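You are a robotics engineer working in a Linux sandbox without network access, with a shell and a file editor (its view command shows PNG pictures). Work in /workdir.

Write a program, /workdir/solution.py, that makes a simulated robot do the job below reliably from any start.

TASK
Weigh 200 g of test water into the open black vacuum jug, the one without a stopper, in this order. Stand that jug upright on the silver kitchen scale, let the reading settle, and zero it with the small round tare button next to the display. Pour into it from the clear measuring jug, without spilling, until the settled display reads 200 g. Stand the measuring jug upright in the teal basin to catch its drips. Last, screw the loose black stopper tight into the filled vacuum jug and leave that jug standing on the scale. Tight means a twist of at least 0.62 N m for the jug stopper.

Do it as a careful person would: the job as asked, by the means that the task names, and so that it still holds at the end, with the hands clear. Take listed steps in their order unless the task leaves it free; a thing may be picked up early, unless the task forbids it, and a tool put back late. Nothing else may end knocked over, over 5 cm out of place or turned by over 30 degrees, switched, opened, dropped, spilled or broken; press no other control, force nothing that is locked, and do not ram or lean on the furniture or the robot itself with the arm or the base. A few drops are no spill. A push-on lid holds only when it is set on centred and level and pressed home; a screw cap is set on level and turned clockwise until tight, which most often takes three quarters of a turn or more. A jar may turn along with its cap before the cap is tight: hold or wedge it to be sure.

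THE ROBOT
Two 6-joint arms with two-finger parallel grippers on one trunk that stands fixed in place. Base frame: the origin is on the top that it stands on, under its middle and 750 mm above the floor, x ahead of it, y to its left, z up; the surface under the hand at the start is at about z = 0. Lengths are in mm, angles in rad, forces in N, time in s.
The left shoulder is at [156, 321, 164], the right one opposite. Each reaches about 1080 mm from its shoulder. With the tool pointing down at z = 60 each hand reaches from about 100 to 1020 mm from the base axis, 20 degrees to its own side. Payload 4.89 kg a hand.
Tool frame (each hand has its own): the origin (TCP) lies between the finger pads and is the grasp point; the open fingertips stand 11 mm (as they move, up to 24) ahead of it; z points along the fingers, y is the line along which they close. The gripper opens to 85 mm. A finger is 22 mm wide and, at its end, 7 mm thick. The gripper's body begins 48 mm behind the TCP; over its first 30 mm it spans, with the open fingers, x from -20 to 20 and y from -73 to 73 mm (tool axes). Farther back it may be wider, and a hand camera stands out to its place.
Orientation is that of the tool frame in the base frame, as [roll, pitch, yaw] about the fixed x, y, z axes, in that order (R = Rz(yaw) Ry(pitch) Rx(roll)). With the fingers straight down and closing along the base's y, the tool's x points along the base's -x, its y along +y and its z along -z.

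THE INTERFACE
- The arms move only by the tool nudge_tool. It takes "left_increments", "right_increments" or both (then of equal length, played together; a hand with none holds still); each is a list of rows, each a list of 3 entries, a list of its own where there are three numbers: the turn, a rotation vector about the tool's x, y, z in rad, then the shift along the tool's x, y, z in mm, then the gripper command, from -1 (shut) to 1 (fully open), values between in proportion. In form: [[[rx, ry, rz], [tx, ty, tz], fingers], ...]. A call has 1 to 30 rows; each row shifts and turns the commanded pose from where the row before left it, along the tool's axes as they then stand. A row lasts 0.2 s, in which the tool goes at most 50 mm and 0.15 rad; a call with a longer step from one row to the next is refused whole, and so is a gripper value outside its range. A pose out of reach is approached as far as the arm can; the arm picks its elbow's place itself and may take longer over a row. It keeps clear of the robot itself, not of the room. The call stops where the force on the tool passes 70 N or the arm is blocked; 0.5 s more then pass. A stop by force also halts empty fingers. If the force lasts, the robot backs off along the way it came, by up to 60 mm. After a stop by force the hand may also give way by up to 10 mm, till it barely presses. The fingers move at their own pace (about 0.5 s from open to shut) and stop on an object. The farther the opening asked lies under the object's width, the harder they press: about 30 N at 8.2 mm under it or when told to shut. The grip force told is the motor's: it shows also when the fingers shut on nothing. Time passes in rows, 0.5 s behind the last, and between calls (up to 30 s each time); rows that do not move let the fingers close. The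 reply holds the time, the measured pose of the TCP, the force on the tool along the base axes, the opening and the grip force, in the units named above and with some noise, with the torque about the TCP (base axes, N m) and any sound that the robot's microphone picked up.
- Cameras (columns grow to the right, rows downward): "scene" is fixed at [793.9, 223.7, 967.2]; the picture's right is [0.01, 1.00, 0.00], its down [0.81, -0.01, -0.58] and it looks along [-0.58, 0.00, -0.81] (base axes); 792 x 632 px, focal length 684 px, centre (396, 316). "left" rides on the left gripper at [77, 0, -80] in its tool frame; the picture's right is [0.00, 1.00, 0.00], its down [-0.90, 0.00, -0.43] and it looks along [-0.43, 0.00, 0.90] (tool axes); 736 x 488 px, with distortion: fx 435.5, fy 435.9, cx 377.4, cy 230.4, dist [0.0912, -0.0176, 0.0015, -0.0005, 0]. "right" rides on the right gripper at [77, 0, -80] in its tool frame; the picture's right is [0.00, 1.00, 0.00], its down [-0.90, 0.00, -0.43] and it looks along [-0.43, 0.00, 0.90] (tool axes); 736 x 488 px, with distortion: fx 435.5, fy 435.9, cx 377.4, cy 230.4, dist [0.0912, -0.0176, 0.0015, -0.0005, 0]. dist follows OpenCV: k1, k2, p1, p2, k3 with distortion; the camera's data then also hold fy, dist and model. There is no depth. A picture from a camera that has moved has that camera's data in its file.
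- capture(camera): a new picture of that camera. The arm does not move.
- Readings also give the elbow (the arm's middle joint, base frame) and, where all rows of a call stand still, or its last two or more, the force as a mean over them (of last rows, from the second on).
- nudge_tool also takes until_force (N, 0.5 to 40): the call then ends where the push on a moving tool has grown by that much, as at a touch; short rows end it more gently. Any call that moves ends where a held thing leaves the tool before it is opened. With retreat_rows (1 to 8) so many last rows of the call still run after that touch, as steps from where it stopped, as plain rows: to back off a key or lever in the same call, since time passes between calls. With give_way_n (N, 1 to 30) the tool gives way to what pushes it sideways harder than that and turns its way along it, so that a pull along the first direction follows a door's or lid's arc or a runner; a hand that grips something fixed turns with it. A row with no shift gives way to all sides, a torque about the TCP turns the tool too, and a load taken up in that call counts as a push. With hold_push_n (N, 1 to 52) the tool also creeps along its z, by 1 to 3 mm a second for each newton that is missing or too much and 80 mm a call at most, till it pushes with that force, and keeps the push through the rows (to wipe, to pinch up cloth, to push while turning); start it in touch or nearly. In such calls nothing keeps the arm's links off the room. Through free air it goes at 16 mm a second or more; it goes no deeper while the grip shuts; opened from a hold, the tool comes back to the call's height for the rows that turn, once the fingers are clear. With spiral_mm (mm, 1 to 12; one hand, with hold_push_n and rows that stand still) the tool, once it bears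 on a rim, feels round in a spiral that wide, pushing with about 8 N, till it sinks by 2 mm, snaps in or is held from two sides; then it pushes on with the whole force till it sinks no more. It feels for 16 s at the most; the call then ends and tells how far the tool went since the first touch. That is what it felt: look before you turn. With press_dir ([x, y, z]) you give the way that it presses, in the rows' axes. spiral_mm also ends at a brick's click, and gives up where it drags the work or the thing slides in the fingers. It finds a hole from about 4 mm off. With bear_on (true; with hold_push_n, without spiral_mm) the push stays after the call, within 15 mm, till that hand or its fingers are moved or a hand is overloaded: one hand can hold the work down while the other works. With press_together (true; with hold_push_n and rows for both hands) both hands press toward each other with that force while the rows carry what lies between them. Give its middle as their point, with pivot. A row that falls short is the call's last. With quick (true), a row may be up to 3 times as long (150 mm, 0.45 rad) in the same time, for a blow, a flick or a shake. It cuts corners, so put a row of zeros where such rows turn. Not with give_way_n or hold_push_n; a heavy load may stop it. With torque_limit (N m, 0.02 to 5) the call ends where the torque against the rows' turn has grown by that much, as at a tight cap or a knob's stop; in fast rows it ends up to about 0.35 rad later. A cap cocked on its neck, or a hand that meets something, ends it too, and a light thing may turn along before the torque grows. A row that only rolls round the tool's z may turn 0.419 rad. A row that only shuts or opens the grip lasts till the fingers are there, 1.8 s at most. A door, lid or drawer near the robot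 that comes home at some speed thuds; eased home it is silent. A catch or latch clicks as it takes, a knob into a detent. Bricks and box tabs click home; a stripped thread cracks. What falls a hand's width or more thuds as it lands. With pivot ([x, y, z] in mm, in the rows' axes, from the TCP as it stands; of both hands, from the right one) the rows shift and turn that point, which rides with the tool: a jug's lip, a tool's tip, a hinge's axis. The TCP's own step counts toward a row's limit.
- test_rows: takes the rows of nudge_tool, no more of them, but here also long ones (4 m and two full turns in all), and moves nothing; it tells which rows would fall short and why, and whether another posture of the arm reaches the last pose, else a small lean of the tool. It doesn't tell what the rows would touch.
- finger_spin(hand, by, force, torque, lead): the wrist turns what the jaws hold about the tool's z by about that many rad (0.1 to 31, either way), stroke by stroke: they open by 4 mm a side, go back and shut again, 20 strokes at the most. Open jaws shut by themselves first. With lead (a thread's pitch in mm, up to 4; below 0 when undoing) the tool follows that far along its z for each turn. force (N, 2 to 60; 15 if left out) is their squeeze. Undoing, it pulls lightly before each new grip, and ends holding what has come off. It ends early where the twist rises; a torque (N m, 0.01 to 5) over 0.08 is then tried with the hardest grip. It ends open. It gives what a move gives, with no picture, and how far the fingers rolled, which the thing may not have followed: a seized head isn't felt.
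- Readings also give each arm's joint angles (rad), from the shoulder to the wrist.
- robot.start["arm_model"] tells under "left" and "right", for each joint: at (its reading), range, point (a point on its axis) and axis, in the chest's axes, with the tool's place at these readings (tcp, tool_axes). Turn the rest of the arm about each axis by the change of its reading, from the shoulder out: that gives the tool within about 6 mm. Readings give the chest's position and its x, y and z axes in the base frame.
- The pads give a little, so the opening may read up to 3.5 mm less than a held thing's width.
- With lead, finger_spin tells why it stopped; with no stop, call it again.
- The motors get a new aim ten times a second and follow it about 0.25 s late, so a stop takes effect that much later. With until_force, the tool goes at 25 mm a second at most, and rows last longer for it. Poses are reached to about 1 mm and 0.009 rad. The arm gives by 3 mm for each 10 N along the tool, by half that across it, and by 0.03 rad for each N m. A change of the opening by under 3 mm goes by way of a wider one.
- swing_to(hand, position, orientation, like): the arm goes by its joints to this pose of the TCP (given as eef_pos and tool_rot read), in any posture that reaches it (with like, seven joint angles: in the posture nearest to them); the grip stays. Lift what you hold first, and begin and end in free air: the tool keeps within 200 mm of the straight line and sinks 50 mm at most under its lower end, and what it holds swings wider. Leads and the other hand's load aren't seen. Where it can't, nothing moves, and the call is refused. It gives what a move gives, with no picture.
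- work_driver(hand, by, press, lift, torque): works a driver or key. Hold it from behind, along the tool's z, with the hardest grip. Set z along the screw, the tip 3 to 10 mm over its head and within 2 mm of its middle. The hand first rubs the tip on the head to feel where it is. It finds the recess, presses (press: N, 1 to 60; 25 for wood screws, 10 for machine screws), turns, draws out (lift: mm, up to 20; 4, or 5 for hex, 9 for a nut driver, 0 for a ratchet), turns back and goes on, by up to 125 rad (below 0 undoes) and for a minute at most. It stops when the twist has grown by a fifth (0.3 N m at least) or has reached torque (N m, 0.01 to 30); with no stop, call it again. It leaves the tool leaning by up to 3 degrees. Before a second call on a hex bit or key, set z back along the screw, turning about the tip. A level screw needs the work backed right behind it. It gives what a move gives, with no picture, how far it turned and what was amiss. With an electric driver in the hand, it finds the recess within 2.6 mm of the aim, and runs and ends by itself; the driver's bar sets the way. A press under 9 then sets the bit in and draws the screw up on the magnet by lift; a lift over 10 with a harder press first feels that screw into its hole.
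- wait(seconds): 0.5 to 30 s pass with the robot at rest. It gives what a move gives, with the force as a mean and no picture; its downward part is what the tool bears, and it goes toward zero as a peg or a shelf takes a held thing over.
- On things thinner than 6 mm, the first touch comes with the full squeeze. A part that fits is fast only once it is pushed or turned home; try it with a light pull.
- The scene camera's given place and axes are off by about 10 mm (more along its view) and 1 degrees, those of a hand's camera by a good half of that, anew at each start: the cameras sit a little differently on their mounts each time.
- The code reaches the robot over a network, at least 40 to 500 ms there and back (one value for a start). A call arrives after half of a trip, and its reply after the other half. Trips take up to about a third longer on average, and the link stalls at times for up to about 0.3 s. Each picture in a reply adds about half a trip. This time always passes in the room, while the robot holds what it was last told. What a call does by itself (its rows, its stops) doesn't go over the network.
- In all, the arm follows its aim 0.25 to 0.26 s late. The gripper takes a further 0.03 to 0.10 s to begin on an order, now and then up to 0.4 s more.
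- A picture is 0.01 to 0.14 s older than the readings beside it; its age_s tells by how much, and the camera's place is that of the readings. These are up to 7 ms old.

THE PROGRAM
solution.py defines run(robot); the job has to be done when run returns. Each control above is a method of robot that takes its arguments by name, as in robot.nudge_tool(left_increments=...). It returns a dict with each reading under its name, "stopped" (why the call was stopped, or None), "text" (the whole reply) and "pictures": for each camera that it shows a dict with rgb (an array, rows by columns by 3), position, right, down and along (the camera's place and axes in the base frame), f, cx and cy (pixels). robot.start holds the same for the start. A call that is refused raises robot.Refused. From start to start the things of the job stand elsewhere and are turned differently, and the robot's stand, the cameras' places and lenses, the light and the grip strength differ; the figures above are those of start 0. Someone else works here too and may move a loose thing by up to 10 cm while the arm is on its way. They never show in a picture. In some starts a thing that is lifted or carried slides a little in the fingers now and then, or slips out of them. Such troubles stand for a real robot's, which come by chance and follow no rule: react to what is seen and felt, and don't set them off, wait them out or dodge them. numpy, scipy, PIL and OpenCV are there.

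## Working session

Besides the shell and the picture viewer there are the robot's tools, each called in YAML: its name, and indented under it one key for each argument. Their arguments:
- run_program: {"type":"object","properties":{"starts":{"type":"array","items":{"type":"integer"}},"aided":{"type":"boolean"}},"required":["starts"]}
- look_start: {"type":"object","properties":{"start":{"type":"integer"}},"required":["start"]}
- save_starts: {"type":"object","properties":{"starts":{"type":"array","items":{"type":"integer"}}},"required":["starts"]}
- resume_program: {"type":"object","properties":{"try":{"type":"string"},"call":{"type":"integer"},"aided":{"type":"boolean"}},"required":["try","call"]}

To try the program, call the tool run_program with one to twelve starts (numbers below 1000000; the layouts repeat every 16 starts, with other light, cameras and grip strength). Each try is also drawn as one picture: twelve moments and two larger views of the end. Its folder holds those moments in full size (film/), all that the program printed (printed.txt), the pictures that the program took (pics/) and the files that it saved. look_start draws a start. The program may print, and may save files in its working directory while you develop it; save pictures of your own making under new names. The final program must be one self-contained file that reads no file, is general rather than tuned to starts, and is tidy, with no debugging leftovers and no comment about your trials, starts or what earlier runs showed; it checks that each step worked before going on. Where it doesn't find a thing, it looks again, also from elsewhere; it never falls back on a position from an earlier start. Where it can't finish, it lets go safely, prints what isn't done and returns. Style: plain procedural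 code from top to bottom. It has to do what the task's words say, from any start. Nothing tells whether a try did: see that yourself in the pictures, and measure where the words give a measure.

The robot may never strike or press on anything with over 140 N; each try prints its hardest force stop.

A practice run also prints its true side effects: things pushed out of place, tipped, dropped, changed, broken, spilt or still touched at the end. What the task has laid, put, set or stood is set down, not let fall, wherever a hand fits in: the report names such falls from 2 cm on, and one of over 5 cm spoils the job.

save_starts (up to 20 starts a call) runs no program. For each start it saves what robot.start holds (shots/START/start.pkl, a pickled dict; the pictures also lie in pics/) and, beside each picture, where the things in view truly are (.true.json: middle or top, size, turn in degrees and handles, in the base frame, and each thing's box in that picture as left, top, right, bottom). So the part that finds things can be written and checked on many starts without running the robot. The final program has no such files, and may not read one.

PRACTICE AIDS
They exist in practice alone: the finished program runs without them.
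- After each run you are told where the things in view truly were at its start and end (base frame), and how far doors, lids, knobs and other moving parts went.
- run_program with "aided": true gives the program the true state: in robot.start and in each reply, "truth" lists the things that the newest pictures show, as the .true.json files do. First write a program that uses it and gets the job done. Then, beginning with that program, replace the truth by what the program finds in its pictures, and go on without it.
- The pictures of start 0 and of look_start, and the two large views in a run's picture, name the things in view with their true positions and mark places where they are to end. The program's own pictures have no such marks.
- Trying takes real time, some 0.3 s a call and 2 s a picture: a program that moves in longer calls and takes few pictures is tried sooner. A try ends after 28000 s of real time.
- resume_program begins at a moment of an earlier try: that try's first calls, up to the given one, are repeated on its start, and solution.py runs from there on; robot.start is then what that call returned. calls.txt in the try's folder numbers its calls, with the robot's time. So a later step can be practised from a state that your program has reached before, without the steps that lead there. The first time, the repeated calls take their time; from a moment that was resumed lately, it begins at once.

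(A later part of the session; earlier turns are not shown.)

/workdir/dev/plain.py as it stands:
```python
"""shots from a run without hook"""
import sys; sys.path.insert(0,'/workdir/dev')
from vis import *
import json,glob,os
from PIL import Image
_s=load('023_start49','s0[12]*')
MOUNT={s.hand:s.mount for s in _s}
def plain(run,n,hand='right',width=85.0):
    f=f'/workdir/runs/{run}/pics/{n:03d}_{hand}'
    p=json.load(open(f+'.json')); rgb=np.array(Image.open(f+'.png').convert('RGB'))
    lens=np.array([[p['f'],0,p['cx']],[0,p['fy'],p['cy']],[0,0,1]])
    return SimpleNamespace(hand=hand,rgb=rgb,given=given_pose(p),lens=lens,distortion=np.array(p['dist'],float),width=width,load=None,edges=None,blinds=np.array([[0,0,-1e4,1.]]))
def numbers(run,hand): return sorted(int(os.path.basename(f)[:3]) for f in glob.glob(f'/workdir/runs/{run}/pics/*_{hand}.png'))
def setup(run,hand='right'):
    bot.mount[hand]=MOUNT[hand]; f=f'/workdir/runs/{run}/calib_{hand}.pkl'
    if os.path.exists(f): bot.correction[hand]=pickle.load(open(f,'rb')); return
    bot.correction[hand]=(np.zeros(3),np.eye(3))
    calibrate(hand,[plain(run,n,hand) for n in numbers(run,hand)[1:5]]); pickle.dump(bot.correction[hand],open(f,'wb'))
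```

View /workdir/dev/final035_all.png

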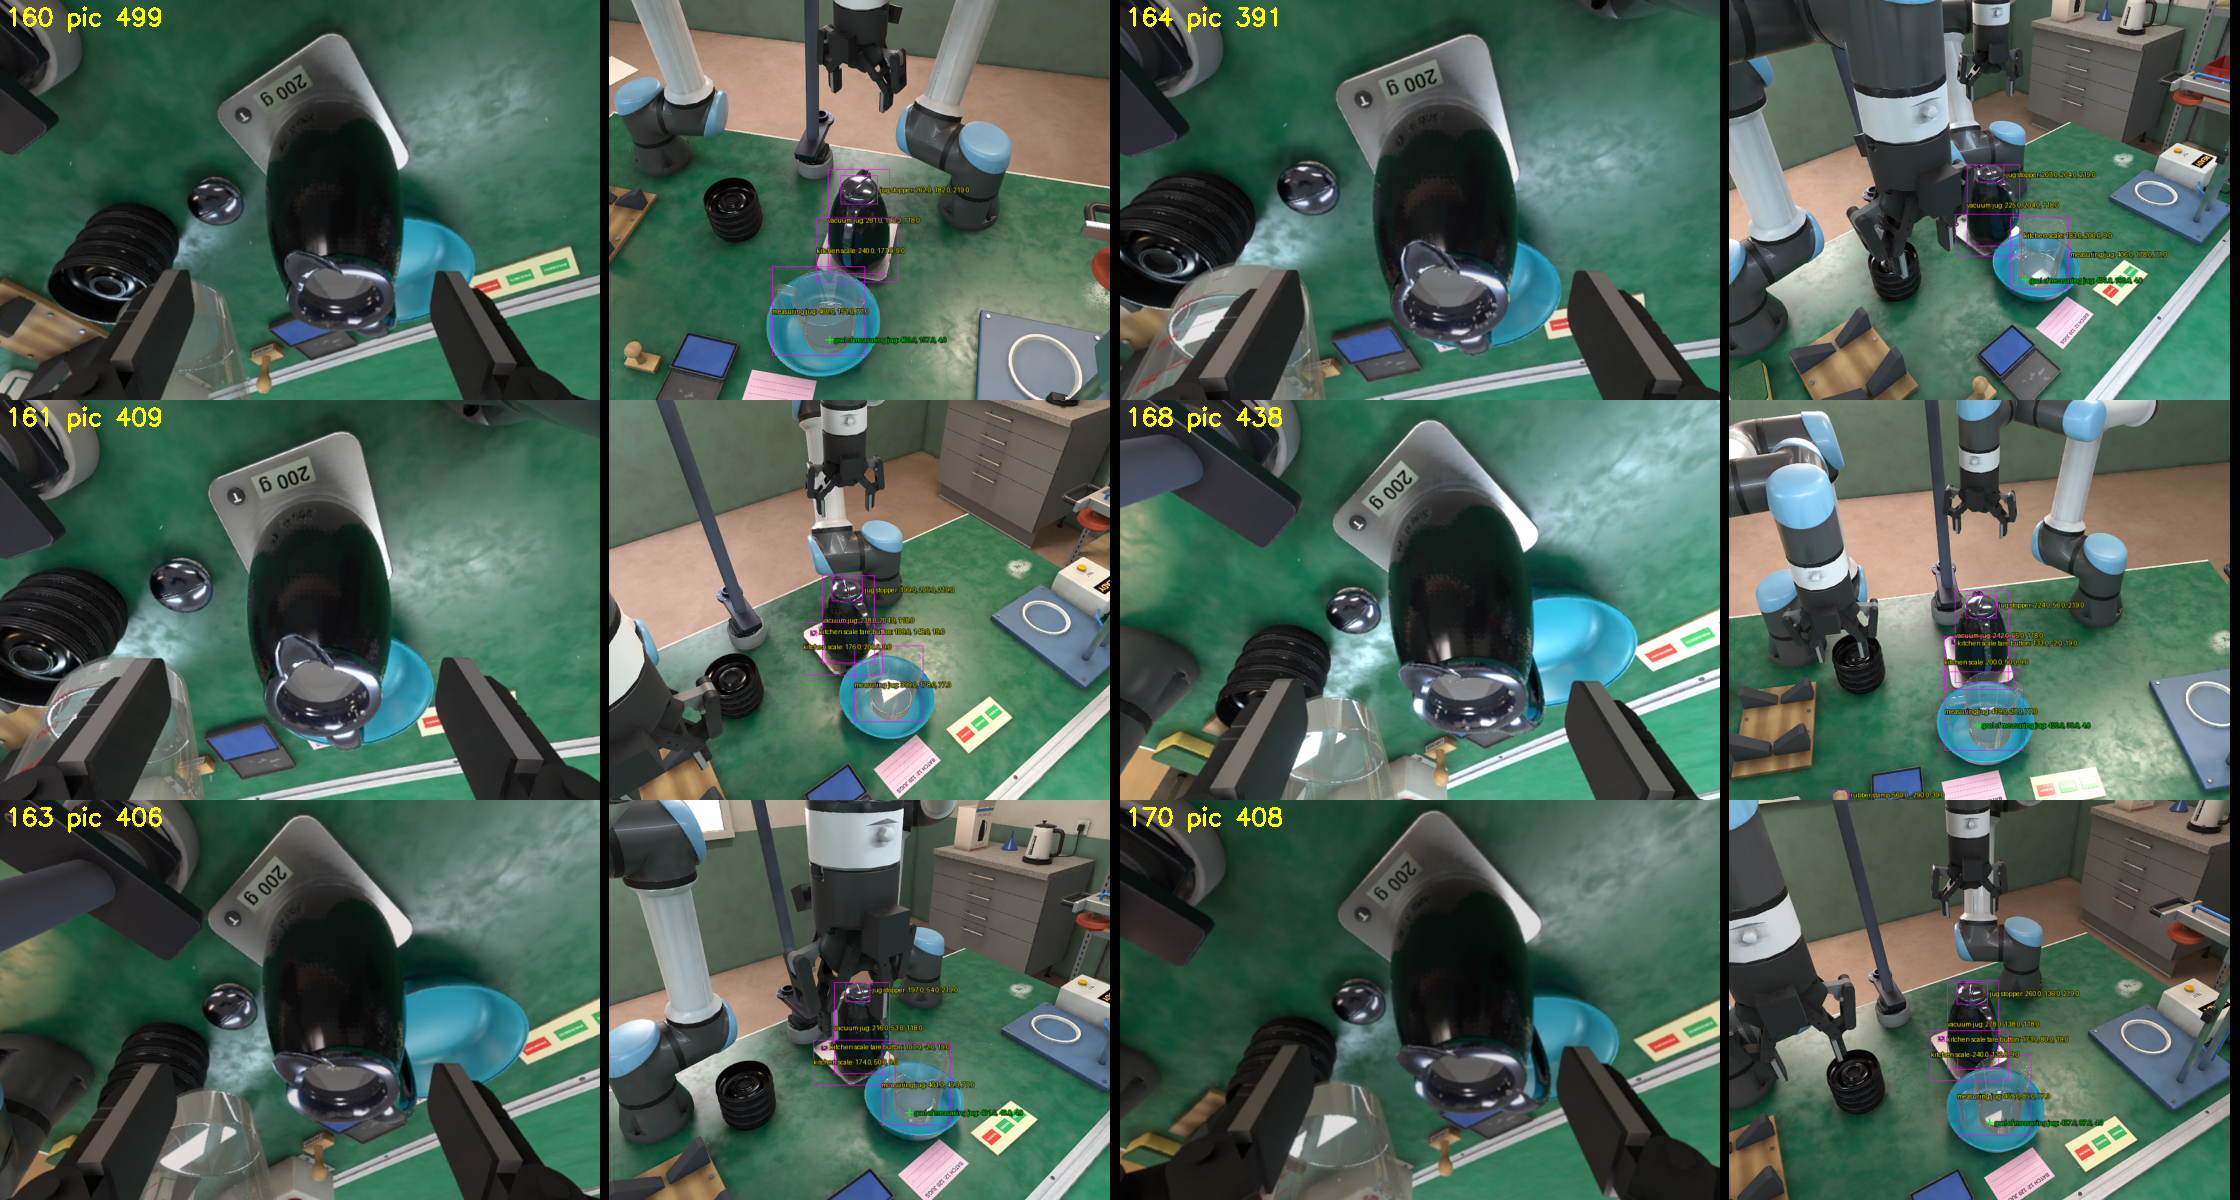

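View /workdir/dev/final036_all.png

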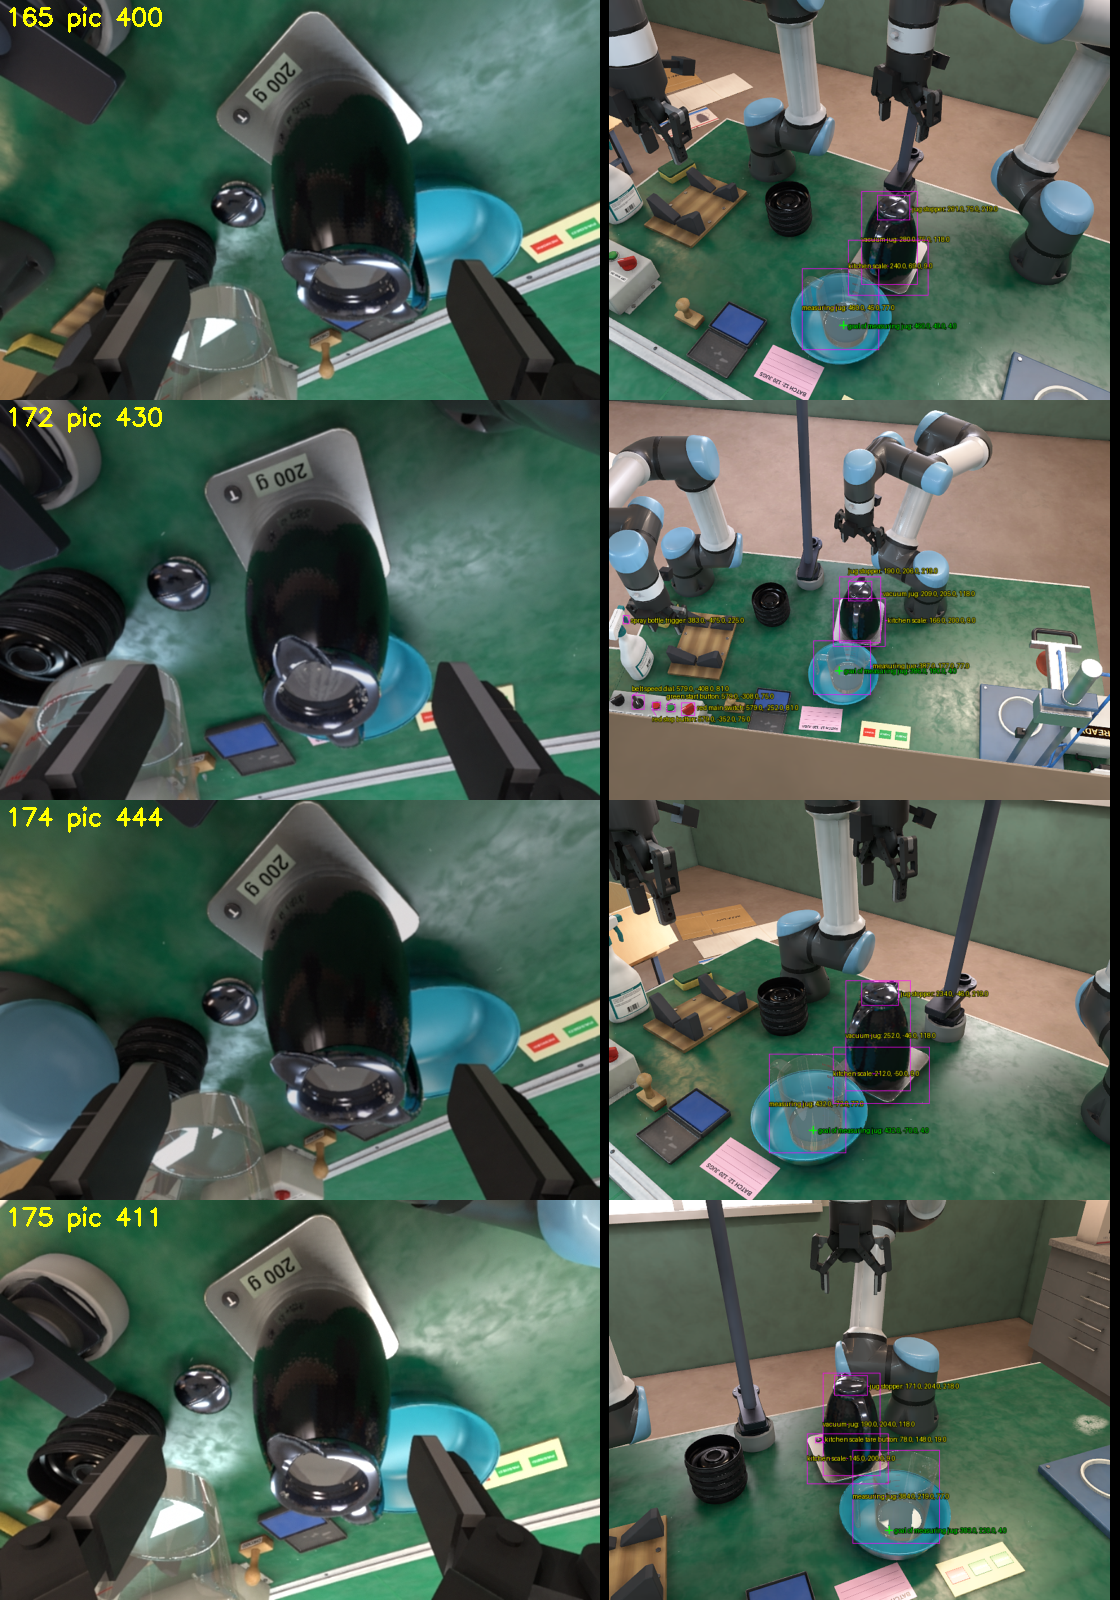

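```bash
cd /workdir; cmp solution.py runs/036_start175/solution.py && cmp solution.py runs/035_start160/solution.py && echo "same as tested"; grep -nE "open\(|pickle|truth|import os|print\(" solution.py; cd dev; (timeout 400 python3 t_chain2.py 035_start160 035_start161 035_start163 035_start164 035_start168 > /tmp/c1.txt 2>&1 & timeout 400 python3 t_chain2.py 035_start170 036_start165 036_start172 036_start174 036_start175 > /tmp/c2.txt 2>&1; wait); python3 - <<'EOF'
import re
for f in ('/tmp/c1.txt','/tmp/c2.txt'):
    for l in open(f):
        if not l.strip(): continue
        v=re.findall(r'(\d+)s (-?[\d.]+)/(\w+)',l)
        if not v: print(l.rstrip()[:200]); continue
        print(l.split()[0],'steps over 1.5 deg:',[(b[0],round(float(b[1])-float(a[1]),1),b[2]) for a,b in zip(v,v[1:]) if abs(float(b[1])-float(a[1]))>1.5])
EOF
```

```text
same as tested
1006:def red_print(shot, hold):
1015:def follow_print(load, shot):
1018:        images = red_print(shot, hold), load.ink
1031:    hold = None if load.ink is None else follow_print(load, shot)
1035:            load.ink = red_print(shot, hold)
1232:        print(f"The {hand} hand could not withdraw.")
1571:            print(f"The display reads {grams} g.")
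1783:                print(f"Trying to {words}: {trouble}.")
1786:            print("Not done: " + "; ".join(words for words, _ in STEPS[number:]) + ".")
1788:    print("The job is done.")
035_start160 steps over 1.5 deg: [('500', 2.4, '83')]
035_start161 steps over 1.5 deg: []
035_start163 steps over 1.5 deg: []
035_start164 steps over 1.5 deg: []
035_start168 steps over 1.5 deg: []
035_start170 steps over 1.5 deg: [('337', -4.2, '85')]
036_start165 steps over 1.5 deg: []
036_start172 steps over 1.5 deg: []
036_start174 steps over 1.5 deg: []
036_start175 steps over 1.5 deg: []
```

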